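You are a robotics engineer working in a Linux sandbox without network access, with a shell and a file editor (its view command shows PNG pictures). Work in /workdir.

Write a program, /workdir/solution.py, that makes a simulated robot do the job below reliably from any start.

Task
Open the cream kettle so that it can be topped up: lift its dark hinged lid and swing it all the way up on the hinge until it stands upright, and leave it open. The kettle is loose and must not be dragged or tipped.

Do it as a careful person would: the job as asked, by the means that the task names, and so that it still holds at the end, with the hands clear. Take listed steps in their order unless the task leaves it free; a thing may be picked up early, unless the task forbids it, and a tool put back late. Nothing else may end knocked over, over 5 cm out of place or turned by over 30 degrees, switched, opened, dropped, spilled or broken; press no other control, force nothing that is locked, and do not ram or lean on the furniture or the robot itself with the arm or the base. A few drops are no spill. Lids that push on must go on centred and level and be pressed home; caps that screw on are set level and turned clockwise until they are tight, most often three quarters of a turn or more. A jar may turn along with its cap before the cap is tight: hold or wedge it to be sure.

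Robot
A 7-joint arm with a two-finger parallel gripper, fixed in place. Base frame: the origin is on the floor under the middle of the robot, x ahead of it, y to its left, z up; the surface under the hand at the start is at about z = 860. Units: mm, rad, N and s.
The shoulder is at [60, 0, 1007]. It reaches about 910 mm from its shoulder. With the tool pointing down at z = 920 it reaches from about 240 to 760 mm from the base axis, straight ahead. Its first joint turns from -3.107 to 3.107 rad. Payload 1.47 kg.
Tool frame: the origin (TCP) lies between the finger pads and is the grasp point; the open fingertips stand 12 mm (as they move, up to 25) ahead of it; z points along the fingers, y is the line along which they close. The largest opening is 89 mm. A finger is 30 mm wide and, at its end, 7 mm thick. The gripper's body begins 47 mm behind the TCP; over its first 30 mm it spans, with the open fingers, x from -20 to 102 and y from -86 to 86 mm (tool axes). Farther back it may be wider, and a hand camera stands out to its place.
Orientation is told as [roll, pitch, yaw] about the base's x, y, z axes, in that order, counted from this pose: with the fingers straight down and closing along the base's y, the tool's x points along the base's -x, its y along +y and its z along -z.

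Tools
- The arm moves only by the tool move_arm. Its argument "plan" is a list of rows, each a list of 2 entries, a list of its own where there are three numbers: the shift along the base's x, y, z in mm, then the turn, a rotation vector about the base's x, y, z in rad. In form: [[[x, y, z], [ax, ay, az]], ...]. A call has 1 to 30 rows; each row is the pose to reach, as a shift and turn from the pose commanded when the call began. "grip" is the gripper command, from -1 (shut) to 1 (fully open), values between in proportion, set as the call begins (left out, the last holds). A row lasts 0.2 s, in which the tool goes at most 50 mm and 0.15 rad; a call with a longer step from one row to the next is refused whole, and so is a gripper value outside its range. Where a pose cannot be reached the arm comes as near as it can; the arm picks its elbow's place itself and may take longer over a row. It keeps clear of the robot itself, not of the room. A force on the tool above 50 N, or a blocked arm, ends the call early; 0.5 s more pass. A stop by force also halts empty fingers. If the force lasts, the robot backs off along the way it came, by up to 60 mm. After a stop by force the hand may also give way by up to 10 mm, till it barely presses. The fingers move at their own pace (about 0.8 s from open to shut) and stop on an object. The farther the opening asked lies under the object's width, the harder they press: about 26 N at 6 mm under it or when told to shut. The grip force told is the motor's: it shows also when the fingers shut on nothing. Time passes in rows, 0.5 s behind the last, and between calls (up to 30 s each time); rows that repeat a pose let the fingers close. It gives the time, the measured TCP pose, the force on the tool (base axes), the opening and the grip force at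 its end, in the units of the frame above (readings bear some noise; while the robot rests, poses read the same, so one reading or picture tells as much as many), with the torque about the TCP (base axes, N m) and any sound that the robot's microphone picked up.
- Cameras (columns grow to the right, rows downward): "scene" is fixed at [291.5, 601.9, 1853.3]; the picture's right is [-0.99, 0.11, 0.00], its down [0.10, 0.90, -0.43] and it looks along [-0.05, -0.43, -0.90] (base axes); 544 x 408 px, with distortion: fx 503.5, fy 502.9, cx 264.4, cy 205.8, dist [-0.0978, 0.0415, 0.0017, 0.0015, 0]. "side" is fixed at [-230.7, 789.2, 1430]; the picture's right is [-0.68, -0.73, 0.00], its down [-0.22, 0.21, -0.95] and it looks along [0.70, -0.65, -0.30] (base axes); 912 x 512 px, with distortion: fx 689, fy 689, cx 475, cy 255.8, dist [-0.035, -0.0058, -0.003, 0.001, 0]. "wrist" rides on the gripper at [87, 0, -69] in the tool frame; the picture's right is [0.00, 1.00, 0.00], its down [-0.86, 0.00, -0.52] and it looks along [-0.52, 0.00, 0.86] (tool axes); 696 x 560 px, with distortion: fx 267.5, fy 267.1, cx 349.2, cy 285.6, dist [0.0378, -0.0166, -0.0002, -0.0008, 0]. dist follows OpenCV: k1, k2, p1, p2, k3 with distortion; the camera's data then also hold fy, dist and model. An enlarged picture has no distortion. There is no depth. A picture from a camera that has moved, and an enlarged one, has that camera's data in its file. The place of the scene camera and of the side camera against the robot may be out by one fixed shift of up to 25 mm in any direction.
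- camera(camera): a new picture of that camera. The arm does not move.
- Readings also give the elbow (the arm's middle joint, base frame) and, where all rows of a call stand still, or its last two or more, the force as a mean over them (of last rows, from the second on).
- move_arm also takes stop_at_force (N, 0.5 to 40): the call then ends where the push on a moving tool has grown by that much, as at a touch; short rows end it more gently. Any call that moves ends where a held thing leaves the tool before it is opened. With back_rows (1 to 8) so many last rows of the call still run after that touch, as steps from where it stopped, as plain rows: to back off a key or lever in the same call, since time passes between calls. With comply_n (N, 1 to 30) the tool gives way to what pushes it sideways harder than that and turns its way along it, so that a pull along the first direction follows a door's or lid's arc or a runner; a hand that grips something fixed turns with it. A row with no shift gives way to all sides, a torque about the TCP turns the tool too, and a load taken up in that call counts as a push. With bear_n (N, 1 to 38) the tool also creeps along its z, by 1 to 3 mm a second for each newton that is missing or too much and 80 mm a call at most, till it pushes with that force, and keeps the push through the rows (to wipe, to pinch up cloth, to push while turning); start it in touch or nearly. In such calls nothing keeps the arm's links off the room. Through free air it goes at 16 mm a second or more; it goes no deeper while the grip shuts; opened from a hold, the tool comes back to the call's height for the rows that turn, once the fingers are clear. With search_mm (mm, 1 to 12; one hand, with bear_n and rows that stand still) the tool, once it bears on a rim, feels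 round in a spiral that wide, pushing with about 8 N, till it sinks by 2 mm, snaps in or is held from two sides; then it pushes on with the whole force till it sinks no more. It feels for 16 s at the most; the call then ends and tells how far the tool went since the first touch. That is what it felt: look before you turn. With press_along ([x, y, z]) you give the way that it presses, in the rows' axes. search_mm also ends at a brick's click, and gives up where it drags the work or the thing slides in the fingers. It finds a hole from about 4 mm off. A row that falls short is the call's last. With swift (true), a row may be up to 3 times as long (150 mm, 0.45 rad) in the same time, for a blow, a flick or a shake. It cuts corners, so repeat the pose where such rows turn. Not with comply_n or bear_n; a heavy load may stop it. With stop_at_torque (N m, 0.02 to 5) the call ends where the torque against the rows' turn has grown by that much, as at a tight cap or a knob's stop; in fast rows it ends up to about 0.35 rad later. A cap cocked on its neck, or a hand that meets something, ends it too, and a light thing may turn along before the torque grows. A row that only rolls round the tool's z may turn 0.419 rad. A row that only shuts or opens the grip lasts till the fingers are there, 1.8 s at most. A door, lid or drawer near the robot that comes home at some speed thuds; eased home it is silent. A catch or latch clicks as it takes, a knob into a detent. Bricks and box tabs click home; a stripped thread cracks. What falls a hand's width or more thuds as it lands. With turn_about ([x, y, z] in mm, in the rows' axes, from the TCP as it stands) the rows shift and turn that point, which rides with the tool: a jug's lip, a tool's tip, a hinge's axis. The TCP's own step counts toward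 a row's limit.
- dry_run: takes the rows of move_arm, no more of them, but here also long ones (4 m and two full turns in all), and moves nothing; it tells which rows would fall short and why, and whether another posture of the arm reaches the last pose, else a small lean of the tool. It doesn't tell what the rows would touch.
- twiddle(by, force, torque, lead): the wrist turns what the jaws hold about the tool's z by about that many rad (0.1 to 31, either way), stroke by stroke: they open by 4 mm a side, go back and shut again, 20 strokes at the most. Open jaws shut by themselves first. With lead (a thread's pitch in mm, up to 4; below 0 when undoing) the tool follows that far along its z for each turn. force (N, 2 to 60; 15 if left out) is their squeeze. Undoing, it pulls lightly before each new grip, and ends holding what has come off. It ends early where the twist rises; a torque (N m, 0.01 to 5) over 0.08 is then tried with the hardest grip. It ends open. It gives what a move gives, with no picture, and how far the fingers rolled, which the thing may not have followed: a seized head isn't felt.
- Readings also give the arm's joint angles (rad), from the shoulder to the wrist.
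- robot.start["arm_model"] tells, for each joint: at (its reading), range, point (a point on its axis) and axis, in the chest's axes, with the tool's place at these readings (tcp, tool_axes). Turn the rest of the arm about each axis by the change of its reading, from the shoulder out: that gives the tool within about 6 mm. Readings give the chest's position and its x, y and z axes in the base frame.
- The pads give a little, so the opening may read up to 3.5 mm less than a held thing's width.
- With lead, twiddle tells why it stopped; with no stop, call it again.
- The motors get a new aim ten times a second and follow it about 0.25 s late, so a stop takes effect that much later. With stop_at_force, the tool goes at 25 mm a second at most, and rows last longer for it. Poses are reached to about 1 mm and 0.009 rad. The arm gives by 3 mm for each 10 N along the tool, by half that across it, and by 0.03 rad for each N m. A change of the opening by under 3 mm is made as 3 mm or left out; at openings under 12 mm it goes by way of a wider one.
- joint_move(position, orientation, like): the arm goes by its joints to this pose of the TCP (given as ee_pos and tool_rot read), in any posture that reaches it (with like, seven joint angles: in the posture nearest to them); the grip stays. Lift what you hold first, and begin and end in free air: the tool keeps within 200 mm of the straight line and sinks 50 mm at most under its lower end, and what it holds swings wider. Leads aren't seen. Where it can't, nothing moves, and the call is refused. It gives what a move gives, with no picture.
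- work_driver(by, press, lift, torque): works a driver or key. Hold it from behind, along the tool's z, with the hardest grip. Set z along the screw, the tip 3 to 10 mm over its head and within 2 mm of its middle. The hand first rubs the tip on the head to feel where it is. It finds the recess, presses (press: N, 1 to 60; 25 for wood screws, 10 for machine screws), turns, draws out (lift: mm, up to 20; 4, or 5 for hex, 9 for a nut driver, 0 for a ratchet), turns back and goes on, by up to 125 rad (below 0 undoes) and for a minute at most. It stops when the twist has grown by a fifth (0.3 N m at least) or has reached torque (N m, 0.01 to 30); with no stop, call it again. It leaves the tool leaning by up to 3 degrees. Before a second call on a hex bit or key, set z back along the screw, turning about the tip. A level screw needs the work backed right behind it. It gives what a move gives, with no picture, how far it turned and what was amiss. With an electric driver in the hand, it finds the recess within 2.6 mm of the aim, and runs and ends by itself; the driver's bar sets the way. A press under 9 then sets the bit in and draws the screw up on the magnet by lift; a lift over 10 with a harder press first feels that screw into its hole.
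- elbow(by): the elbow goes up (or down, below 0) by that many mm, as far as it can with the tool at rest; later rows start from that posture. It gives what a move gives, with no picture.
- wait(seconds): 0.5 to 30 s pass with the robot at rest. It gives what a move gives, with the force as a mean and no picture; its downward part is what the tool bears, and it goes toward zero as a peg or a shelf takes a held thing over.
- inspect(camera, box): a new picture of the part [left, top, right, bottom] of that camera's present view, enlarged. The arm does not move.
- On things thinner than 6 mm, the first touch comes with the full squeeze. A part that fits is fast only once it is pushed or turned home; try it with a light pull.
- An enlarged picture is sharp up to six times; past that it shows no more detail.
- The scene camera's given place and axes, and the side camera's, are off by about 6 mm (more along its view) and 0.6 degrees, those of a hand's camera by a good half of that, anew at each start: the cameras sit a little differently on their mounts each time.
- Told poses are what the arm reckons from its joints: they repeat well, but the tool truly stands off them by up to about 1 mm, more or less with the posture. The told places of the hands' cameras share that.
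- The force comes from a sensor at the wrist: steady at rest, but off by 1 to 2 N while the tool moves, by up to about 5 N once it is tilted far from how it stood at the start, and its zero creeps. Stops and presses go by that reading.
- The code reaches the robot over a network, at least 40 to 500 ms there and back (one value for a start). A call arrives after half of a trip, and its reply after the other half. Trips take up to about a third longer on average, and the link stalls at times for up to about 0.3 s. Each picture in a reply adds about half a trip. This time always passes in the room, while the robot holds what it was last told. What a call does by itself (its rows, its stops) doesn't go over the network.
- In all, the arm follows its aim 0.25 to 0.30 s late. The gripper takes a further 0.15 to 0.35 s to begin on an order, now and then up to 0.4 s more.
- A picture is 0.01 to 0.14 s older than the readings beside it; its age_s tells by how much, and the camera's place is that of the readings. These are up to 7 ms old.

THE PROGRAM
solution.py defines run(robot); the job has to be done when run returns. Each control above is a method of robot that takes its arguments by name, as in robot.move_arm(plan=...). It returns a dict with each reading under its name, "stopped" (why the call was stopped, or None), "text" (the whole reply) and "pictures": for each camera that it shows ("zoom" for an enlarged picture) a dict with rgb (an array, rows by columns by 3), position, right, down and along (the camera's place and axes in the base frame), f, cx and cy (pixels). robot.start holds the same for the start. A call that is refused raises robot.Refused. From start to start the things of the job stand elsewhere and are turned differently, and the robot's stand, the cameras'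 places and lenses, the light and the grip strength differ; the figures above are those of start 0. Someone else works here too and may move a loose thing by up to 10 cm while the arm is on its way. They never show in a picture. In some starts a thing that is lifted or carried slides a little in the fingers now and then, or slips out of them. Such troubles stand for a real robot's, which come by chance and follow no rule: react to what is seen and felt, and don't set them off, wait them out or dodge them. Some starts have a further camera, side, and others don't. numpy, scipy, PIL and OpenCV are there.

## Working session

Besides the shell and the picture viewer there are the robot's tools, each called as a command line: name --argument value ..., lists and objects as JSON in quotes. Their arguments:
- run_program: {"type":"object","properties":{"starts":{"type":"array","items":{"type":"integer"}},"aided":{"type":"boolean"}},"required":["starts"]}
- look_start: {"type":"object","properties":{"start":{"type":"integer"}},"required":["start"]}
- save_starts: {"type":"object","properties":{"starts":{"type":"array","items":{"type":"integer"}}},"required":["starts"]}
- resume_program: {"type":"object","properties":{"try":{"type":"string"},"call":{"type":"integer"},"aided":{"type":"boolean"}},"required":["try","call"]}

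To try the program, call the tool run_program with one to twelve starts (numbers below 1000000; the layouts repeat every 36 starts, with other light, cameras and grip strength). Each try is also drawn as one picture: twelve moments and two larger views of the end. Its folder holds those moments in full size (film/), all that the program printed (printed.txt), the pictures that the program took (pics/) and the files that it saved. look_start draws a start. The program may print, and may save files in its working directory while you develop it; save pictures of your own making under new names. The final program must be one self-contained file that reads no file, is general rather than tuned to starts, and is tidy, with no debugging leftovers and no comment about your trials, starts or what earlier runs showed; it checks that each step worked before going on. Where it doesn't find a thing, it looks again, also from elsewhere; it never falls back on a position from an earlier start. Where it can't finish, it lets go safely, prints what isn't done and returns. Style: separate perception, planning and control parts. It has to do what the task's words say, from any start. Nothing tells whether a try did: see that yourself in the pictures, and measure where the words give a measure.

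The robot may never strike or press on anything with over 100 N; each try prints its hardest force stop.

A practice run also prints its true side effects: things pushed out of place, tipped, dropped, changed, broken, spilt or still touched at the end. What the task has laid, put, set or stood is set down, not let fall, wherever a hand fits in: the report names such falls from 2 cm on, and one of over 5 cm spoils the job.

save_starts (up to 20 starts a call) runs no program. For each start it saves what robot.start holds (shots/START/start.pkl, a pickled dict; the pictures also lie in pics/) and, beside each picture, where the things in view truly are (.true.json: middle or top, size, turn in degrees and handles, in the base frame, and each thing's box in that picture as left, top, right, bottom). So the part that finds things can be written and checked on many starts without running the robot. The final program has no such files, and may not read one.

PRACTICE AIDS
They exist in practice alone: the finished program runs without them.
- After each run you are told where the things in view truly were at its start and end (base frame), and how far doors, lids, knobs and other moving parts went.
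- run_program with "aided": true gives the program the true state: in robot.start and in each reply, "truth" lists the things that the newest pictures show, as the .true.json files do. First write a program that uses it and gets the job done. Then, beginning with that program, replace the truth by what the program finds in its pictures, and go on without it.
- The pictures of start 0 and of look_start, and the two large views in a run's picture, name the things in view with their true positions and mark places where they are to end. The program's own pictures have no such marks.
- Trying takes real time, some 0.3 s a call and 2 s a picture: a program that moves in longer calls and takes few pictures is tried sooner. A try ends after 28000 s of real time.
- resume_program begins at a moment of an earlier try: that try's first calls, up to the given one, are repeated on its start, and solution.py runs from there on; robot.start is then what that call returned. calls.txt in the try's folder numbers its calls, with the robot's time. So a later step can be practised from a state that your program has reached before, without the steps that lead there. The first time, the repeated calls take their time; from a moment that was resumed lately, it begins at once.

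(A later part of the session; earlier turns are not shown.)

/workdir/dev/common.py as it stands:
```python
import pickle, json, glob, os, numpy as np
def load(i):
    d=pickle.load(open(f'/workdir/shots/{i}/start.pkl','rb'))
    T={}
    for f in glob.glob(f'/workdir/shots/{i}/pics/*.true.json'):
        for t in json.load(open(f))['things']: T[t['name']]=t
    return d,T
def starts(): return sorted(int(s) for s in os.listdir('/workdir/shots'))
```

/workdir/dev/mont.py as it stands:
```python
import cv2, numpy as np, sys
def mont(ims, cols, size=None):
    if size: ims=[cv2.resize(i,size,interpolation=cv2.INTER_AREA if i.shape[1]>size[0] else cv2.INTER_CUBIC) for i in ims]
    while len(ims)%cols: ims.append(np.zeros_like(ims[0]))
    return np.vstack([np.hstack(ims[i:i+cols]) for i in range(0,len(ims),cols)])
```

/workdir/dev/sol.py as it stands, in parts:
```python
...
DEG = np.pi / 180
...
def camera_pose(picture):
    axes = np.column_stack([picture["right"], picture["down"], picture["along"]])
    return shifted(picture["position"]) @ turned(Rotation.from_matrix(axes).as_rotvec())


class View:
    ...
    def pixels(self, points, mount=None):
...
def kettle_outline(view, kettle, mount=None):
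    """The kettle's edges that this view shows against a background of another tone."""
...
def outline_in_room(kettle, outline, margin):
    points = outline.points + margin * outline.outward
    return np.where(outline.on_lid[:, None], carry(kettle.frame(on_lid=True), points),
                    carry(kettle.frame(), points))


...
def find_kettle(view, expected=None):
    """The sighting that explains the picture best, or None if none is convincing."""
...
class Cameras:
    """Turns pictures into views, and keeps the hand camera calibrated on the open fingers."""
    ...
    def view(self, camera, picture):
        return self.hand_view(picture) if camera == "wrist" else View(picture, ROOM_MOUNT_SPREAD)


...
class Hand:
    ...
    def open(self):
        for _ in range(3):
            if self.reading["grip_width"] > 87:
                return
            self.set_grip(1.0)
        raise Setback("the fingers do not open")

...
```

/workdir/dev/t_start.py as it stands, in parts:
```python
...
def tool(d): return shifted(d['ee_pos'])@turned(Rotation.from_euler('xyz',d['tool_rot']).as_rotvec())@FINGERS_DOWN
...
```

run_program --starts '[24,25,26,27,28,29,30,31,32,33,34,35]' --aided false

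```text
start 24: the program ran to its end; ended at 48 s after 29 calls; force stops 0; side effects: none; picture: runs/016_start24/film.png
truly, at the start (base frame, mm): kettle lid middle [623.0, 343.0, 1059.0], turned to -0.0 degrees (shut 0.0, open 82.0); kettle middle [611.0, 368.0, 958.0], turned 116.0 degrees
truly, at the end (base frame, mm): kettle lid middle [601.0, 387.0, 1116.0], turned to 82.0 degrees (shut 0.0, open 82.0); kettle middle [611.0, 368.0, 958.0], turned 115.0 degrees; kettle switch middle [688.0, 431.0, 882.0], turned to 0.0 degrees (shut 0.0, open 14.0); salt drum lid middle [836.0, 432.0, 996.0], turned -57.0 degrees
truly, parts that move: kettle lid turns from 0 (shut) to 82 (open) degrees: -0 at the start, -0 to 82 on the way, 82 at the end; kettle switch turns from 0 (shut) to 14 (open) degrees: -0 at the start, -0 to -0 on the way, 0 at the end; cauldron handle turns from 0 (shut) to 207 (open) degrees: -0 at the start, -0 to -0 on the way, -0 at the end; grinder head turns from 0 (shut) to 360 (open) degrees: 0 at the start, 0 to 0 on the way, 0 at the end
The kettle's lid stands open.

start 25: the program ran to its end; ended at 41 s after 27 calls; force stops 0; side effects: none; picture: runs/016_start25/film.png
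truly, at the start (base frame, mm): kettle lid middle [469.0, 453.0, 1059.0], turned to -0.0 degrees (shut 0.0, open 82.0); kettle middle [448.0, 472.0, 958.0], turned 138.0 degrees
truly, at the end (base frame, mm): kettle lid middle [431.0, 486.0, 1116.0], turned to 81.7 degrees (shut 0.0, open 82.0); kettle middle [448.0, 471.0, 958.0], turned 137.0 degrees; kettle switch middle [495.0, 559.0, 882.0], turned to 0.0 degrees (shut 0.0, open 14.0)
truly, parts that move: kettle lid turns from 0 (shut) to 82 (open) degrees: -0 at the start, -0 to 81.7 on the way, 81.7 at the end; kettle switch turns from 0 (shut) to 14 (open) degrees: -0 at the start, -0 to -0 on the way, 0 at the end; grinder head turns from 0 (shut) to 360 (open) degrees: 0 at the start, 0 to 0 on the way, 0 at the end
The kettle's lid stands open.

start 26: the program ran to its end; ended at 50 s after 28 calls; force stops 0; side effects: none; picture: runs/016_start26/film.png
truly, at the start (base frame, mm): kettle lid middle [547.0, 506.0, 1059.0], turned to -0.0 degrees (shut 0.0, open 82.0); kettle middle [558.0, 480.0, 958.0], turned -66.0 degrees
truly, at the end (base frame, mm): kettle lid middle [567.0, 460.0, 1116.0], turned to 82.0 degrees (shut 0.0, open 82.0); kettle middle [558.0, 480.0, 958.0], turned -66.0 degrees; kettle switch middle [480.0, 419.0, 882.0], turned to 0.0 degrees (shut 0.0, open 14.0); salt drum lid middle [836.0, 432.0, 996.0], turned -57.0 degrees
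truly, parts that move: kettle lid turns from 0 (shut) to 82 (open) degrees: -0 at the start, -0 to 82 on the way, 82 at the end; kettle switch turns from 0 (shut) to 14 (open) degrees: -0 at the start, -0 to -0 on the way, 0 at the end; grinder head turns from 0 (shut) to 360 (open) degrees: 0 at the start, 0 to 0 on the way, 0 at the end
The kettle's lid stands open.

start 27: the program ran to its end; ended at 48 s after 28 calls; force stops 0; side effects: none; picture: runs/016_start27/film.png
truly, at the start (base frame, mm): kettle lid middle [523.0, 295.0, 1059.0], turned to -0.0 degrees (shut 0.0, open 82.0); kettle middle [496.0, 300.0, 958.0], turned 171.0 degrees
truly, at the end (base frame, mm): kettle lid middle [472.0, 304.0, 1116.0], turned to 82.0 degrees (shut 0.0, open 82.0); kettle middle [494.0, 301.0, 958.0], turned 170.0 degrees; kettle switch middle [486.0, 400.0, 882.0], turned to 0.0 degrees (shut 0.0, open 14.0)
truly, parts that move: kettle lid turns from 0 (shut) to 82 (open) degrees: -0 at the start, -0 to 82 on the way, 82 at the end; kettle switch turns from 0 (shut) to 14 (open) degrees: -0 at the start, -0 to -0 on the way, 0 at the end; cauldron handle turns from 0 (shut) to 207 (open) degrees: -0 at the start, -0 to -0 on the way, -0 at the end
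The kettle's lid stands open.

start 28: the program ran to its end; ended at 61 s after 30 calls; force stops 0; side effects: none; picture: runs/016_start28/film.png
truly, at the start (base frame, mm): kettle lid middle [166.0, 627.0, 1059.0], turned to -0.0 degrees (shut 0.0, open 82.0); kettle middle [139.0, 635.0, 958.0], turned 165.0 degrees
truly, at the end (base frame, mm): kettle lid middle [118.0, 640.0, 1116.0], turned to 82.0 degrees (shut 0.0, open 82.0); kettle middle [139.0, 635.0, 958.0], turned 165.0 degrees; kettle switch middle [142.0, 734.0, 882.0], turned to 0.0 degrees (shut 0.0, open 14.0)
truly, parts that move: kettle lid turns from 0 (shut) to 82 (open) degrees: -0 at the start, -0 to 82 on the way, 82 at the end; kettle switch turns from 0 (shut) to 14 (open) degrees: -0 at the start, -0 to -0 on the way, 0 at the end
The kettle's lid stands open.

start 29: the program ran to its end; ended at 120 s after 54 calls; force stops 0; side effects: none; picture: runs/016_start29/film.png
truly, at the start (base frame, mm): kettle lid middle [483.0, 479.0, 1059.0], turned to -0.0 degrees (shut 0.0, open 82.0); kettle middle [475.0, 506.0, 958.0], turned 107.0 degrees
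truly, at the end (base frame, mm): kettle lid middle [469.0, 527.0, 1116.0], turned to 81.7 degrees (shut 0.0, open 82.0); kettle middle [476.0, 506.0, 958.0], turned 107.0 degrees; kettle switch middle [561.0, 558.0, 882.0], turned to 0.0 degrees (shut 0.0, open 14.0)
truly, parts that move: kettle lid turns from 0 (shut) to 82 (open) degrees: -0 at the start, -0 to 82 on the way, 81.7 at the end; kettle switch turns from 0 (shut) to 14 (open) degrees: -0 at the start, -0 to -0 on the way, 0 at the end
Setback: the lid was left short of upright
The kettle's lid stands open.

start 30: the program ran to its end; ended at 52 s after 28 calls; force stops 0; side effects: none; picture: runs/016_start30/film.png
truly, at the start (base frame, mm): kettle lid middle [520.0, 374.0, 1059.0], turned to -0.0 degrees (shut 0.0, open 82.0); kettle middle [497.0, 390.0, 958.0], turned 146.0 degrees
truly, at the end (base frame, mm): kettle lid middle [478.0, 401.0, 1116.0], turned to 81.8 degrees (shut 0.0, open 82.0); kettle middle [497.0, 390.0, 958.0], turned 146.0 degrees; kettle switch middle [530.0, 484.0, 882.0], turned to 0.0 degrees (shut 0.0, open 14.0)
truly, parts that move: kettle lid turns from 0 (shut) to 82 (open) degrees: -0 at the start, -0 to 82 on the way, 81.8 at the end; kettle switch turns from 0 (shut) to 14 (open) degrees: -0 at the start, -0 to -0 on the way, 0 at the end; cauldron handle turns from 0 (shut) to 207 (open) degrees: -0 at the start, -0 to -0 on the way, -0 at the end
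The kettle's lid stands open.

start 31: the program ran to its end; ended at 54 s after 28 calls; force stops 0; side effects: none; picture: runs/016_start31/film.png
truly, at the start (base frame, mm): kettle lid middle [470.0, 402.0, 1059.0], turned to -0.0 degrees (shut 0.0, open 82.0); kettle middle [475.0, 375.0, 958.0], turned -79.0 degrees
truly, at the end (base frame, mm): kettle lid middle [480.0, 353.0, 1116.0], turned to 81.8 degrees (shut 0.0, open 82.0); kettle middle [475.0, 374.0, 958.0], turned -78.0 degrees; kettle switch middle [385.0, 332.0, 882.0], turned to 0.0 degrees (shut 0.0, open 14.0)
truly, parts that move: kettle lid turns from 0 (shut) to 82 (open) degrees: -0 at the start, -0 to 81.8 on the way, 81.8 at the end; kettle switch turns from 0 (shut) to 14 (open) degrees: -0 at the start, -0 to -0 on the way, 0 at the end
The kettle's lid stands open.

start 32: the program ran to its end; ended at 48 s after 28 calls; force stops 0; side effects: none; picture: runs/016_start32/film.png
truly, at the start (base frame, mm): kettle lid middle [453.0, 418.0, 1059.0], turned to -0.0 degrees (shut 0.0, open 82.0); kettle middle [481.0, 425.0, 958.0], turned 16.0 degrees
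truly, at the end (base frame, mm): kettle lid middle [502.0, 432.0, 1116.0], turned to 82.0 degrees (shut 0.0, open 82.0); kettle middle [481.0, 425.0, 958.0], turned 16.0 degrees; salt drum lid middle [836.0, 432.0, 996.0], turned -57.0 degrees; kettle switch middle [531.0, 339.0, 882.0], turned to 0.0 degrees (shut 0.0, open 14.0); salt drum middle [836.0, 432.0, 928.0], turned -57.0 degrees; cauldron handle middle [950.0, 260.0, 993.0], turned to -0.0 degrees (shut 0.0, open 207.0)
truly, parts that move: kettle lid turns from 0 (shut) to 82 (open) degrees: -0 at the start, -0 to 82 on the way, 82 at the end; kettle switch turns from 0 (shut) to 14 (open) degrees: -0 at the start, -0 to -0 on the way, 0 at the end; grinder head turns from 0 (shut) to 360 (open) degrees: 0 at the start, 0 to 0 on the way, 0 at the end; cauldron handle turns from 0 (shut) to 207 (open) degrees: -0 at the start, -0 to -0 on the way, -0 at the end
The kettle's lid stands open.

start 33: the program ran to its end; ended at 46 s after 28 calls; force stops 0; side effects: none; picture: runs/016_start33/film.png
truly, at the start (base frame, mm): kettle lid middle [521.0, 457.0, 1059.0], turned to -0.0 degrees (shut 0.0, open 82.0); kettle middle [494.0, 464.0, 958.0], turned 166.0 degrees
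truly, at the end (base frame, mm): kettle lid middle [472.0, 469.0, 1116.0], turned to 82.0 degrees (shut 0.0, open 82.0); kettle middle [493.0, 465.0, 958.0], turned 167.0 degrees; kettle switch middle [491.0, 564.0, 882.0], turned to 0.0 degrees (shut 0.0, open 14.0)
truly, parts that move: kettle lid turns from 0 (shut) to 82 (open) degrees: -0 at the start, -0 to 82 on the way, 82 at the end; kettle switch turns from 0 (shut) to 14 (open) degrees: -0 at the start, -0 to -0 on the way, 0 at the end; grinder head turns from 0 (shut) to 360 (open) degrees: 0 at the start, 0 to 0 on the way, 0 at the end; cauldron handle turns from 0 (shut) to 207 (open) degrees: -0 at the start, -0 to -0 on the way, -0 at the end
The kettle's lid stands open.

start 34: the program ran to its end; ended at 54 s after 30 calls; force stops 0; side effects: none; picture: runs/016_start34/film.png
truly, at the start (base frame, mm): kettle lid middle [435.0, 409.0, 1059.0], turned to -0.0 degrees (shut 0.0, open 82.0); kettle middle [417.0, 430.0, 958.0], turned 131.0 degrees
truly, at the end (base frame, mm): kettle lid middle [403.0, 447.0, 1116.0], turned to 81.9 degrees (shut 0.0, open 82.0); kettle middle [418.0, 431.0, 958.0], turned 130.0 degrees; kettle switch middle [476.0, 512.0, 882.0], turned to 0.0 degrees (shut 0.0, open 14.0)
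truly, parts that move: kettle lid turns from 0 (shut) to 82 (open) degrees: -0 at the start, -0 to 81.9 on the way, 81.9 at the end; kettle switch turns from 0 (shut) to 14 (open) degrees: -0 at the start, -0 to -0 on the way, 0 at the end
The kettle's lid stands open.

start 35: the program ran to its end; ended at 53 s after 28 calls; force stops 0; side effects: none; picture: runs/016_start35/film.png
truly, at the start (base frame, mm): kettle lid middle [565.0, 307.0, 1059.0], turned to -0.0 degrees (shut 0.0, open 82.0); kettle middle [565.0, 279.0, 958.0], turned -90.0 degrees
truly, at the end (base frame, mm): kettle lid middle [565.0, 257.0, 1116.0], turned to 82.0 degrees (shut 0.0, open 82.0); kettle middle [565.0, 279.0, 958.0], turned -91.0 degrees; kettle switch middle [468.0, 256.0, 882.0], turned to 0.0 degrees (shut 0.0, open 14.0)
truly, parts that move: kettle lid turns from 0 (shut) to 82 (open) degrees: -0 at the start, -0 to 82 on the way, 82 at the end; kettle switch turns from 0 (shut) to 14 (open) degrees: -0 at the start, -0 to -0 on the way, 0 at the end; cauldron handle turns from 0 (shut) to 207 (open) degrees: -0 at the start, -0 to -0 on the way, -0 at the end
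The kettle's lid stands open.
```

View /workdir/runs/016_start29/film.png

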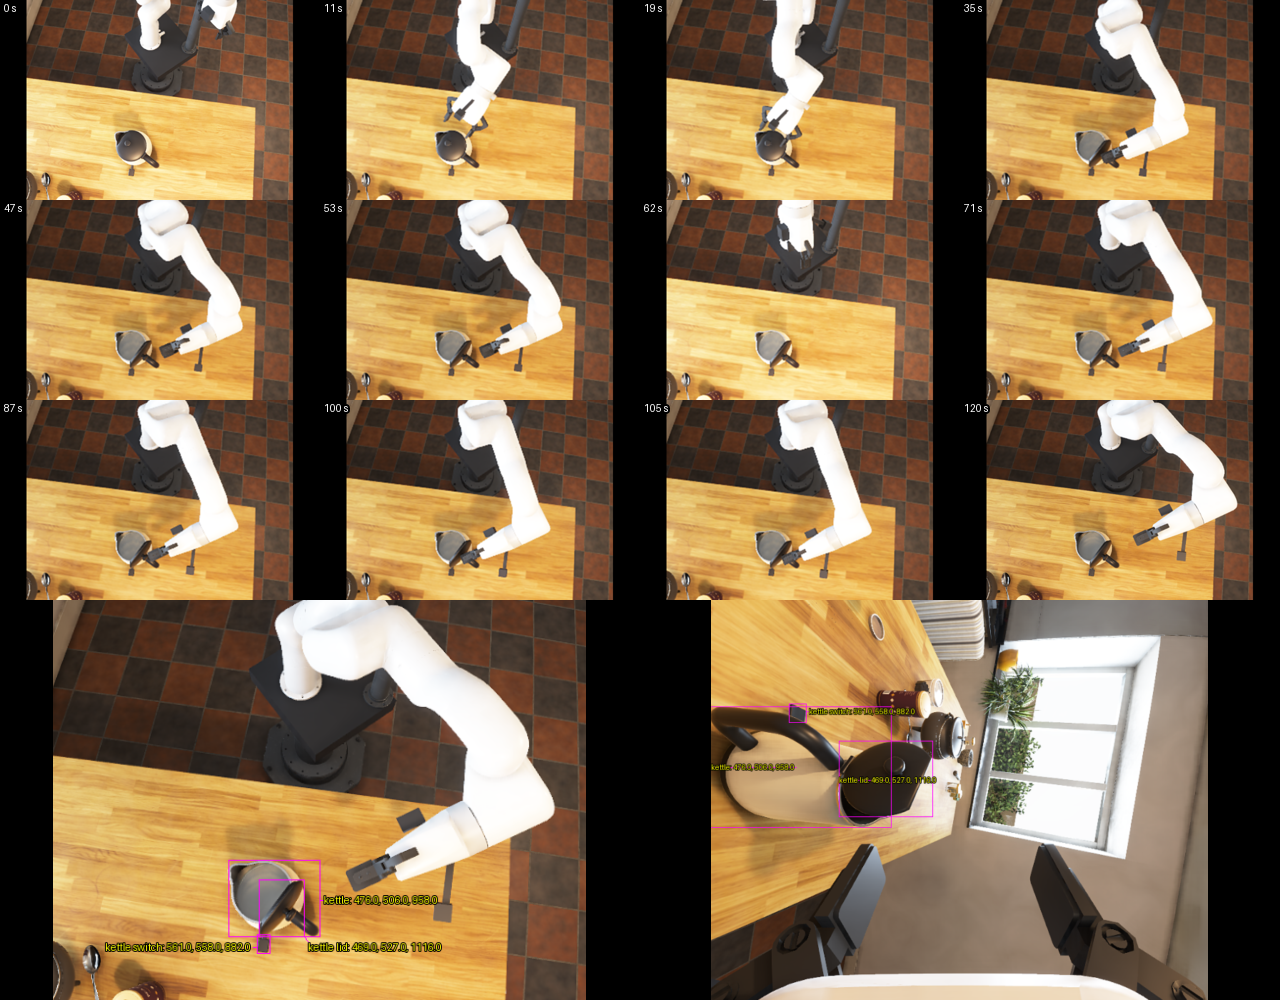

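```bash
cd /workdir/runs/016_start29; cut -c1-170 calls.txt; ls pics | head -100
```

```text
1 0.2 s camera
2 3.4 s joint_move
3 4.7 s wait
4 5.1 s camera
5 11.2 s joint_move
6 12.5 s wait
7 12.8 s camera
8 13.5 s dry_run
9 15.6 s move_arm
10 15.9 s camera
11 18.5 s move_arm
12 18.9 s camera
13 21.5 s move_arm
14 21.8 s camera
15 24.8 s move_arm
16 28.2 s move_arm
17 34.7 s move_arm
18 36.5 s move_arm
19 38.4 s move_arm
20 40.2 s move_arm
21 42.0 s move_arm
22 44.6 s move_arm
23 45.0 s dry_run
24 47.1 s move_arm
25 47.4 s camera
26 53.0 s dry_run
27 56.1 s move_arm
28 56.4 s camera
29 60.0 s joint_move
30 61.3 s wait
31 61.6 s camera
32 71.0 s joint_move
33 72.3 s wait
34 72.6 s camera
35 77.9 s dry_run
36 80.2 s move_arm
37 80.5 s camera
38 87.4 s move_arm
39 87.7 s camera
40 94.7 s move_arm
41 95.0 s camera
42 98.0 s move_arm
43 99.8 s move_arm
44 101.7 s move_arm
45 103.6 s move_arm
46 105.4 s move_arm
47 108.1 s move_arm
48 108.4 s dry_run
49 110.4 s move_arm
50 110.7 s camera
51 116.0 s dry_run
52 116.3 s dry_run
53 119.4 s move_arm
54 119.7 s camera
000_scene.json
000_scene.png
000_side.json
000_side.png
000_wrist.json
000_wrist.png
001_scene.json
001_scene.png
004_wrist.json
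004_wrist.png
008_wrist.json
008_wrist.png
011_wrist.json
011_wrist.png
014_wrist.json
014_wrist.png
016_wrist.json
016_wrist.png
031_wrist.json
031_wrist.png
035_scene.json
035_scene.png
038_wrist.json
038_wrist.png
043_wrist.json
043_wrist.png
047_wrist.json
047_wrist.png
050_wrist.json
050_wrist.png
053_wrist.json
053_wrist.png
064_wrist.json
064_wrist.png
069_wrist.json
069_wrist.png
```

```bash
cd /workdir/dev; cat ../runs/016_start29/pics/031_wrist.json | head -c 600; echo; cat t_draw.py | head -30; cat > t_pics.py <<'E'
import sys
from t_start import *
from PIL import Image
def pic(f):
    d=json.load(open(f)); d['rgb']=np.array(Image.open(f[:-5]+'.png').convert('RGB')); return d
d0,_=load(0)
fs=sorted(glob.glob(f'../runs/{sys.argv[1]}/pics/*.json'))
w0=pic([f for f in fs if '000_wrist' in f][0])
seat=np.linalg.inv(tool(d0))@camera_pose(d0['pictures']['wrist'])
E=Cameras(w0,camera_pose(w0)@np.linalg.inv(seat)); k=None; ims=[]
for f in fs:
    if '000_' in f: continue
    c=f.split('_')[-1][:-5]; p=pic(f); v=E.view(c,p); s=find_kettle(v,k); k=s.kettle if s else k
    print(f[-14:], s and '%.1f %.1f %.1f yaw %.1f lid %.1f n%d %.2f'%(*k[:3],k.yaw/DEG,k.lid/DEG,*s[1:]))
    if os.path.basename(f)[:3] in sys.argv[2:]:
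        im=p['rgb'].copy(); o=kettle_outline(v,k)
        for q in v.pixels(outline_in_room(k,o,0)): cv2.circle(im,tuple(int(round(a)) for a in q),1,(0,255,0),-1)
        ims.append(im)
if ims: Image.fromarray(np.hstack(ims)).save('fit_%s.png'%sys.argv[1])
E
python t_pics.py 016_start29 031 064
```

```text
{"position": [350.3, 669.7, 1154.2], "right": [0.0379, -0.1175, 0.9923], "down": [-0.7023, -0.7095, -0.0572], "along": [0.7108, -0.6947, -0.1095], "f": 267.5, "cx": 349.2, "cy": 285.6, "fy": 267.1, "dist": [0.0378, -0.0166, -0.0002, -0.0008, 0], "model": "radial", "age_s": 0.076}
import pickle,glob,sol
from t_start import *
from mont import mont
def draw(v,guess):
    rec={}
    fe=v.find_edges
    def spy(p,n,c,r):
        o=fe(p,n,c,r); rec.update(p=p,n=n,o=o,r=r); return o
    v.find_edges=spy; s=fit_kettle(v,guess); del v.find_edges
    im=np.ascontiguousarray((255*(v.image/255).clip(0,1)**.7).astype(np.uint8)[...,::-1])
    for p,o,f in zip(rec['p'],*rec['o']):
        cv2.circle(im,tuple(int(round(x)) for x in p),2,(0,255,0) if f and abs(o)<.6*rec['r'] else (0,0,255),-1)
    cv2.putText(im,'n%d sh%.2f'%(s.matched,s.share),(10,30),0,.8,(255,0,0),2)
    return im
if __name__=='__main__':
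  ims=[]
  for f,vi in [('009_start6',1),('009_start11',1),('009_start11',2),('010_start22',1),('010_start23',1),('009_start8',2)]:
    st,log,looks=pickle.load(open(f'../runs/{f}/log.pkl','rb'))
    k=truthk({t['name']:t for t in st['truth']})
    E=Cameras(st['pictures']['wrist'],tool(st))
    g=[i for i,(n,kw,r) in enumerate(log) if n=='move_arm' and kw.get('stop_at_force')==4][1]
    views=[E.view(kw['camera'],r['pictures'][kw['camera']]) for n,kw,r in log[:g+2] if n=='camera']
    ims.append(draw(views[-3:][vi],k))
  cv2.imwrite('/tmp/m.png',mont(ims,3,(600,483)))
001_scene.json 486.6 482.0 863.2 yaw 286.9 lid -1.3 n226 0.98
004_wrist.json 481.7 475.2 860.8 yaw 286.7 lid -0.2 n230 0.99
008_wrist.json 483.2 476.7 861.4 yaw 286.7 lid -0.1 n162 0.95
011_wrist.json 483.3 476.7 861.7 yaw 286.8 lid -0.3 n149 0.96
014_wrist.json 483.6 476.9 861.2 yaw 286.7 lid -0.2 n141 1.00
016_wrist.json 483.6 476.9 861.7 yaw 286.8 lid -0.8 n102 0.98
031_wrist.json 485.1 479.0 860.7 yaw 287.9 lid 78.5 n151 0.77
035_scene.json 486.1 473.6 862.5 yaw 286.8 lid 82.0 n217 0.90
038_wrist.json 479.5 473.2 860.2 yaw 285.5 lid 80.1 n270 0.85
043_wrist.json 484.4 477.4 858.8 yaw 287.1 lid 80.9 n202 0.82
047_wrist.json 484.2 477.6 859.2 yaw 287.0 lid 80.9 n174 0.76
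050_wrist.json 483.8 477.7 859.3 yaw 287.1 lid 80.5 n165 0.82
053_wrist.json 483.7 478.0 859.4 yaw 287.0 lid 80.1 n142 0.87
064_wrist.json 484.9 477.9 859.4 yaw 287.7 lid 80.7 n169 0.76
069_wrist.json 487.8 475.0 857.6 yaw 287.7 lid 82.3 n202 0.81
```

run_program --starts '[360000,72001,540002,7204,900006,3611,180012,36013,720018,1820,288021,14422]' --aided false

```text
start 360000: the program ran to its end; ended at 56 s after 29 calls; force stops 0; side effects: none; picture: runs/017_start360000/film.png
truly, at the start (base frame, mm): kettle lid middle [414.0, 407.0, 1059.0], turned to -0.0 degrees (shut 0.0, open 82.0); kettle middle [433.0, 386.0, 958.0], turned -46.0 degrees; kettle switch middle [380.0, 302.0, 882.0], turned to -0.0 degrees (shut 0.0, open 14.0)
truly, at the end (base frame, mm): kettle lid middle [449.0, 371.0, 1116.0], turned to 81.9 degrees (shut 0.0, open 82.0); kettle middle [434.0, 387.0, 958.0], turned -47.0 degrees; salt drum lid middle [765.0, 432.0, 996.0], turned -57.0 degrees; kettle switch middle [380.0, 303.0, 882.0], turned to 0.0 degrees (shut 0.0, open 14.0)
truly, parts that move: kettle lid turns from 0 (shut) to 82 (open) degrees: -0 at the start, -0 to 82 on the way, 81.9 at the end; kettle switch turns from 0 (shut) to 14 (open) degrees: -0 at the start, -0 to -0 on the way, 0 at the end; cauldron handle turns from 0 (shut) to 207 (open) degrees: -0 at the start, -0 to -0 on the way, -0 at the end
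The kettle's lid stands open.

start 72001: the program ran to its end; ended at 47 s after 28 calls; force stops 0; side effects: none; picture: runs/017_start72001/film.png
truly, at the start (base frame, mm): kettle lid middle [589.0, 211.0, 1059.0], turned to -0.0 degrees (shut 0.0, open 82.0); kettle middle [602.0, 186.0, 958.0], turned -60.0 degrees; kettle switch middle [530.0, 118.0, 882.0], turned to -0.0 degrees (shut 0.0, open 14.0)
truly, at the end (base frame, mm): kettle lid middle [614.0, 168.0, 1116.0], turned to 81.8 degrees (shut 0.0, open 82.0); kettle middle [603.0, 187.0, 958.0], turned -61.0 degrees; kettle switch middle [530.0, 119.0, 882.0], turned to 0.0 degrees (shut 0.0, open 14.0)
truly, parts that move: kettle lid turns from 0 (shut) to 82 (open) degrees: -0 at the start, -0 to 82 on the way, 81.8 at the end; kettle switch turns from 0 (shut) to 14 (open) degrees: -0 at the start, -0 to -0 on the way, 0 at the end; cauldron handle turns from 0 (shut) to 207 (open) degrees: -0 at the start, -0 to -0 on the way, -0 at the end
The kettle's lid stands open.

start 540002: the program ran to its end; ended at 58 s after 30 calls; force stops 0; side effects: none; picture: runs/017_start540002/film.png
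truly, at the start (base frame, mm): kettle lid middle [300.0, 394.0, 1059.0], turned to -0.0 degrees (shut 0.0, open 82.0); kettle middle [326.0, 383.0, 958.0], turned -21.0 degrees
truly, at the end (base frame, mm): kettle lid middle [348.0, 376.0, 1116.0], turned to 81.9 degrees (shut 0.0, open 82.0); kettle middle [327.0, 383.0, 958.0], turned -20.0 degrees; kettle switch middle [316.0, 284.0, 882.0], turned to 0.0 degrees (shut 0.0, open 14.0)
truly, parts that move: kettle lid turns from 0 (shut) to 82 (open) degrees: -0 at the start, -0 to 82 on the way, 81.9 at the end; kettle switch turns from 0 (shut) to 14 (open) degrees: -0 at the start, -0 to -0 on the way, 0 at the end
The kettle's lid stands open.

start 7204: the program ran to its end; ended at 48 s after 26 calls; force stops 0; side effects: none; picture: runs/017_start7204/film.png
truly, at the start (base frame, mm): kettle lid middle [387.0, 483.0, 1059.0], turned to -0.0 degrees (shut 0.0, open 82.0); kettle middle [413.0, 495.0, 958.0], turned 24.0 degrees
truly, at the end (base frame, mm): kettle lid middle [432.0, 504.0, 1116.0], turned to 81.9 degrees (shut 0.0, open 82.0); kettle middle [413.0, 494.0, 958.0], turned 25.0 degrees; salt drum lid middle [801.0, 467.0, 996.0], turned -57.0 degrees; kettle switch middle [475.0, 417.0, 882.0], turned to 0.0 degrees (shut 0.0, open 14.0); salt drum middle [801.0, 467.0, 928.0], turned -57.0 degrees
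truly, parts that move: kettle lid turns from 0 (shut) to 82 (open) degrees: -0 at the start, -0 to 81.9 on the way, 81.9 at the end; kettle switch turns from 0 (shut) to 14 (open) degrees: -0 at the start, -0 to -0 on the way, 0 at the end; grinder head turns from 0 (shut) to 360 (open) degrees: 0 at the start, 0 to 0 on the way, 0 at the end
The kettle's lid stands open.

start 900006: the program ran to its end; ended at 68 s after 28 calls; force stops 0; side effects: none; picture: runs/017_start900006/film.png
truly, at the start (base frame, mm): kettle lid middle [417.0, 386.0, 1059.0], turned to -0.0 degrees (shut 0.0, open 82.0); kettle middle [400.0, 364.0, 958.0], turned -126.0 degrees
truly, at the end (base frame, mm): kettle lid middle [387.0, 345.0, 1116.0], turned to 82.0 degrees (shut 0.0, open 82.0); kettle middle [400.0, 363.0, 958.0], turned -126.0 degrees; kettle switch middle [308.0, 401.0, 882.0], turned to 0.0 degrees (shut 0.0, open 14.0)
truly, parts that move: kettle lid turns from 0 (shut) to 82 (open) degrees: -0 at the start, -0 to 82 on the way, 82 at the end; kettle switch turns from 0 (shut) to 14 (open) degrees: -0 at the start, -0 to -0 on the way, 0 at the end
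The kettle's lid stands open.

start 3611: the program ran to its end; ended at 63 s after 28 calls; force stops 0; side effects: none; picture: runs/017_start3611/film.png
truly, at the start (base frame, mm): kettle lid middle [371.0, 435.0, 1059.0], turned to -0.0 degrees (shut 0.0, open 82.0); kettle middle [345.0, 424.0, 958.0], turned -156.0 degrees
truly, at the end (base frame, mm): kettle lid middle [324.0, 415.0, 1116.0], turned to 82.0 degrees (shut 0.0, open 82.0); kettle middle [344.0, 424.0, 958.0], turned -156.0 degrees; kettle switch middle [282.0, 502.0, 882.0], turned to 0.0 degrees (shut 0.0, open 14.0)
truly, parts that move: kettle lid turns from 0 (shut) to 82 (open) degrees: -0 at the start, -0 to 82 on the way, 82 at the end; kettle switch turns from 0 (shut) to 14 (open) degrees: -0 at the start, -0 to -0 on the way, 0 at the end
The kettle's lid stands open.

start 180012: the program ran to its end; ended at 49 s after 28 calls; force stops 0; side effects: none; picture: runs/017_start180012/film.png
truly, at the start (base frame, mm): kettle lid middle [474.0, 458.0, 1059.0], turned to -0.0 degrees (shut 0.0, open 82.0); kettle middle [448.0, 468.0, 958.0], turned 160.0 degrees
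truly, at the end (base frame, mm): kettle lid middle [427.0, 475.0, 1116.0], turned to 81.9 degrees (shut 0.0, open 82.0); kettle middle [448.0, 468.0, 958.0], turned 160.0 degrees; kettle switch middle [459.0, 567.0, 882.0], turned to 0.0 degrees (shut 0.0, open 14.0)
truly, parts that move: kettle lid turns from 0 (shut) to 82 (open) degrees: -0 at the start, -0 to 82 on the way, 81.9 at the end; kettle switch turns from 0 (shut) to 14 (open) degrees: -0 at the start, -0 to -0 on the way, 0 at the end; grinder head turns from 0 (shut) to 360 (open) degrees: 0 at the start, 0 to 0 on the way, 0 at the end
The kettle's lid stands open.

start 36013: the program ran to its end; ended at 49 s after 28 calls; force stops 0; side effects: none; picture: runs/017_start36013/film.png
truly, at the start (base frame, mm): kettle lid middle [443.0, 458.0, 1059.0], turned to -0.0 degrees (shut 0.0, open 82.0); kettle middle [470.0, 449.0, 958.0], turned -18.0 degrees; kettle switch middle [462.0, 349.0, 882.0], turned to -0.0 degrees (shut 0.0, open 14.0)
truly, at the end (base frame, mm): kettle lid middle [490.0, 442.0, 1116.0], turned to 82.0 degrees (shut 0.0, open 82.0); kettle middle [469.0, 448.0, 958.0], turned -18.0 degrees; salt drum lid middle [765.0, 503.0, 996.0], turned -57.0 degrees; kettle switch middle [462.0, 349.0, 882.0], turned to 0.0 degrees (shut 0.0, open 14.0); cauldron handle middle [879.0, 331.0, 993.0], turned to -0.0 degrees (shut 0.0, open 207.0); salt drum middle [765.0, 503.0, 928.0], turned -57.0 degrees; cauldron lid middle [934.0, 334.0, 1040.0], turned -33.0 degrees
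truly, parts that move: kettle lid turns from 0 (shut) to 82 (open) degrees: -0 at the start, -0 to 82 on the way, 82 at the end; kettle switch turns from 0 (shut) to 14 (open) degrees: -0 at the start, -0 to -0 on the way, 0 at the end; cauldron handle turns from 0 (shut) to 207 (open) degrees: -0 at the start, -0 to -0 on the way, -0 at the end; grinder head turns from 0 (shut) to 360 (open) degrees: 0 at the start, 0 to 0 on the way, 0 at the end
The kettle's lid stands open.

start 720018: the program ran to its end; ended at 43 s after 29 calls; force stops 0; side effects: none; picture: runs/017_start720018/film.png
truly, at the start (base frame, mm): kettle lid middle [462.0, 309.0, 1059.0], turned to -0.0 degrees (shut 0.0, open 82.0); kettle middle [485.0, 325.0, 958.0], turned 36.0 degrees
truly, at the end (base frame, mm): kettle lid middle [503.0, 339.0, 1116.0], turned to 81.8 degrees (shut 0.0, open 82.0); kettle middle [486.0, 326.0, 958.0], turned 36.0 degrees; kettle switch middle [563.0, 262.0, 882.0], turned to 0.0 degrees (shut 0.0, open 14.0); salt drum lid middle [801.0, 467.0, 996.0], turned -57.0 degrees
truly, parts that move: kettle lid turns from 0 (shut) to 82 (open) degrees: -0 at the start, -0 to 81.8 on the way, 81.8 at the end; kettle switch turns from 0 (shut) to 14 (open) degrees: -0 at the start, -0 to -0 on the way, 0 at the end; cauldron handle turns from 0 (shut) to 207 (open) degrees: -0 at the start, -0 to -0 on the way, -0 at the end
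The kettle's lid stands open.

start 1820: the program ran to its end; ended at 54 s after 28 calls; force stops 0; side effects: none; picture: runs/017_start1820/film.png
truly, at the start (base frame, mm): kettle lid middle [362.0, 369.0, 1059.0], turned to -0.0 degrees (shut 0.0, open 82.0); kettle middle [339.0, 385.0, 958.0], turned 146.0 degrees
truly, at the end (base frame, mm): kettle lid middle [321.0, 397.0, 1116.0], turned to 82.0 degrees (shut 0.0, open 82.0); kettle middle [340.0, 385.0, 958.0], turned 146.0 degrees; kettle switch middle [374.0, 479.0, 882.0], turned to 0.0 degrees (shut 0.0, open 14.0)
truly, parts that move: kettle lid turns from 0 (shut) to 82 (open) degrees: -0 at the start, -0 to 82 on the way, 82 at the end; kettle switch turns from 0 (shut) to 14 (open) degrees: -0 at the start, -0 to -0 on the way, 0 at the end
The kettle's lid stands open.

start 288021: the program ran to its end; ended at 53 s after 28 calls; force stops 0; side effects: none; picture: runs/017_start288021/film.png
truly, at the start (base frame, mm): kettle lid middle [604.0, 273.0, 1059.0], turned to -0.0 degrees (shut 0.0, open 82.0); kettle middle [613.0, 246.0, 958.0], turned -71.0 degrees
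truly, at the end (base frame, mm): kettle lid middle [621.0, 225.0, 1116.0], turned to 82.0 degrees (shut 0.0, open 82.0); kettle middle [613.0, 246.0, 958.0], turned -70.0 degrees; kettle switch middle [530.0, 191.0, 882.0], turned to 0.0 degrees (shut 0.0, open 14.0)
truly, parts that move: kettle lid turns from 0 (shut) to 82 (open) degrees: -0 at the start, -0 to 82 on the way, 82 at the end; kettle switch turns from 0 (shut) to 14 (open) degrees: -0 at the start, -0 to -0 on the way, 0 at the end; cauldron handle turns from 0 (shut) to 207 (open) degrees: -0 at the start, -0 to -0 on the way, -0 at the end
The kettle's lid stands open.

start 14422: the program ran to its end; ended at 69 s after 30 calls; force stops 0; side effects: none; picture: runs/017_start14422/film.png
truly, at the start (base frame, mm): kettle lid middle [351.0, 553.0, 1059.0], turned to -0.0 degrees (shut 0.0, open 82.0); kettle middle [331.0, 534.0, 958.0], turned -135.0 degrees; kettle switch middle [246.0, 586.0, 882.0], turned to -0.0 degrees (shut 0.0, open 14.0)
truly, at the end (base frame, mm): kettle lid middle [316.0, 518.0, 1116.0], turned to 81.9 degrees (shut 0.0, open 82.0); kettle middle [331.0, 534.0, 958.0], turned -136.0 degrees; kettle switch middle [246.0, 586.0, 882.0], turned to 0.0 degrees (shut 0.0, open 14.0)
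truly, parts that move: kettle lid turns from 0 (shut) to 82 (open) degrees: -0 at the start, -0 to 82 on the way, 81.9 at the end; kettle switch turns from 0 (shut) to 14 (open) degrees: -0 at the start, -0 to -0 on the way, 0 at the end
The kettle's lid stands open.
```

View /workdir/runs/017_start720018/film.png

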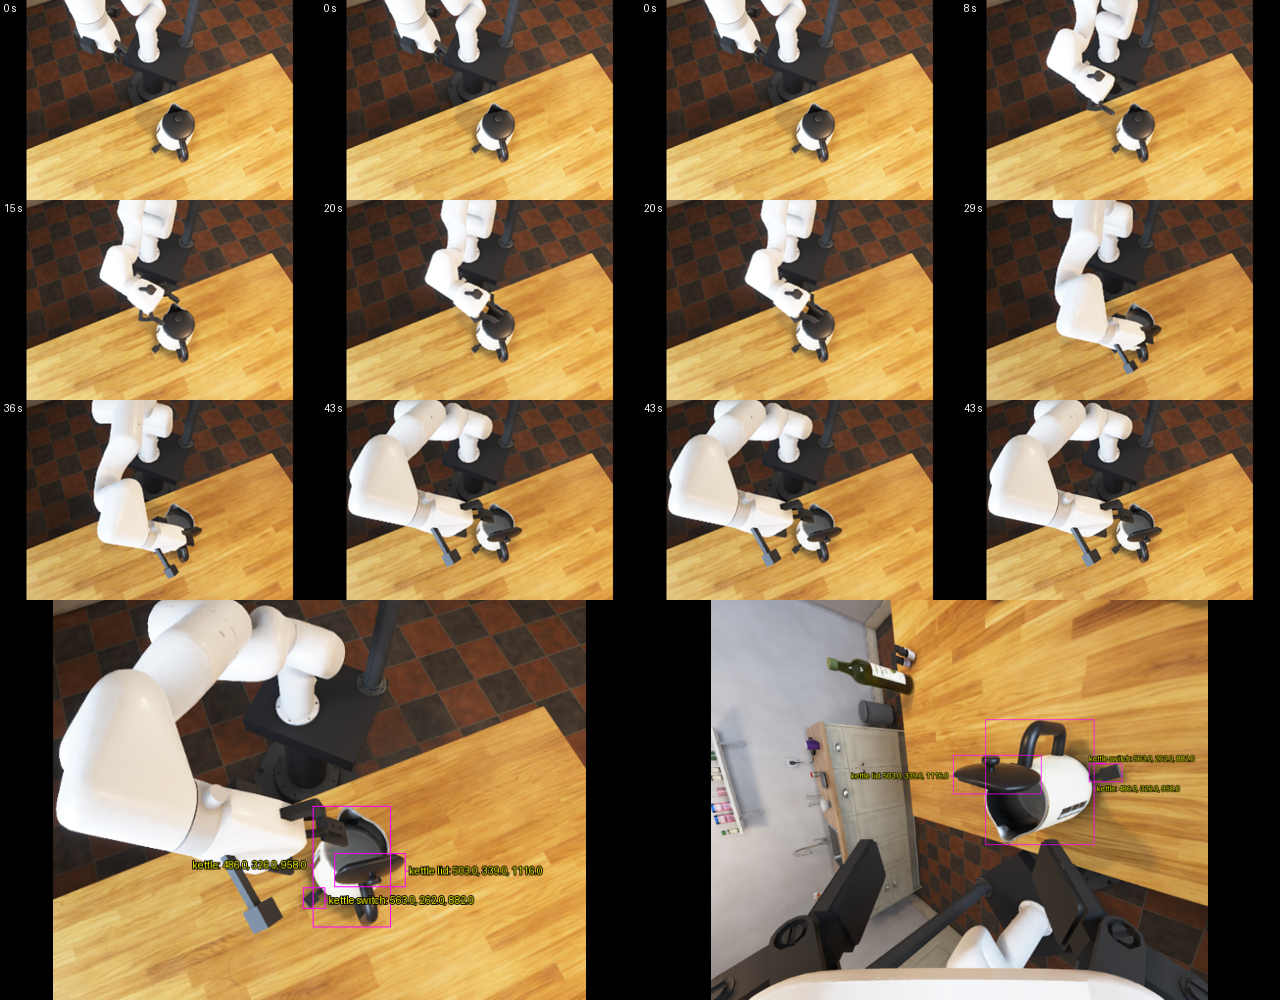

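```bash
cd /workdir; cmp solution.py dev/sol.py && cmp solution.py runs/017_start14422/solution.py && cmp solution.py runs/016_start24/solution.py && echo identical; grep -n "^import\|^from" solution.py; grep -n "#" solution.py | grep -v "====="; cat runs/01[67]_*/printed.txt | sort | uniq -c
```

```text
identical
7:from collections import Counter, namedtuple
8:from itertools import cycle, product
10:import cv2
11:import numpy as np
12:from scipy.ndimage import maximum_filter
13:from scipy.spatial import ConvexHull
14:from scipy.spatial.transform import Rotation
17:# Geometry of the kettle and the hand
121:# Kettle frame: origin under the body's axis, x toward the spout, z up.
125:LID_FREE = 8 * DEG       # clear of its catch
126:LID_STAYS = 72 * DEG     # any lower, and it falls shut when let go
127:LID_UPRIGHT = 79 * DEG   # at its stop, as far as the hand camera can tell
128:LID_OPEN = 82 * DEG      # at its stop
186:# The hand, in the tool frame.
198:# Straight edges of a fully open finger that the hand camera sees against the room.
206:# Perception
209:# Mixes of red, green and blue that rise on leaving a part of the given tone.
218:# How many points of the outline, and what share of them, have to lie on an edge.
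470:# Planning
681:# Control
849:        # From so near, too little of the kettle may show; then the grip has to tell.
      1 Setback: the lid was left short of upright
     24 The kettle's lid stands open.
```

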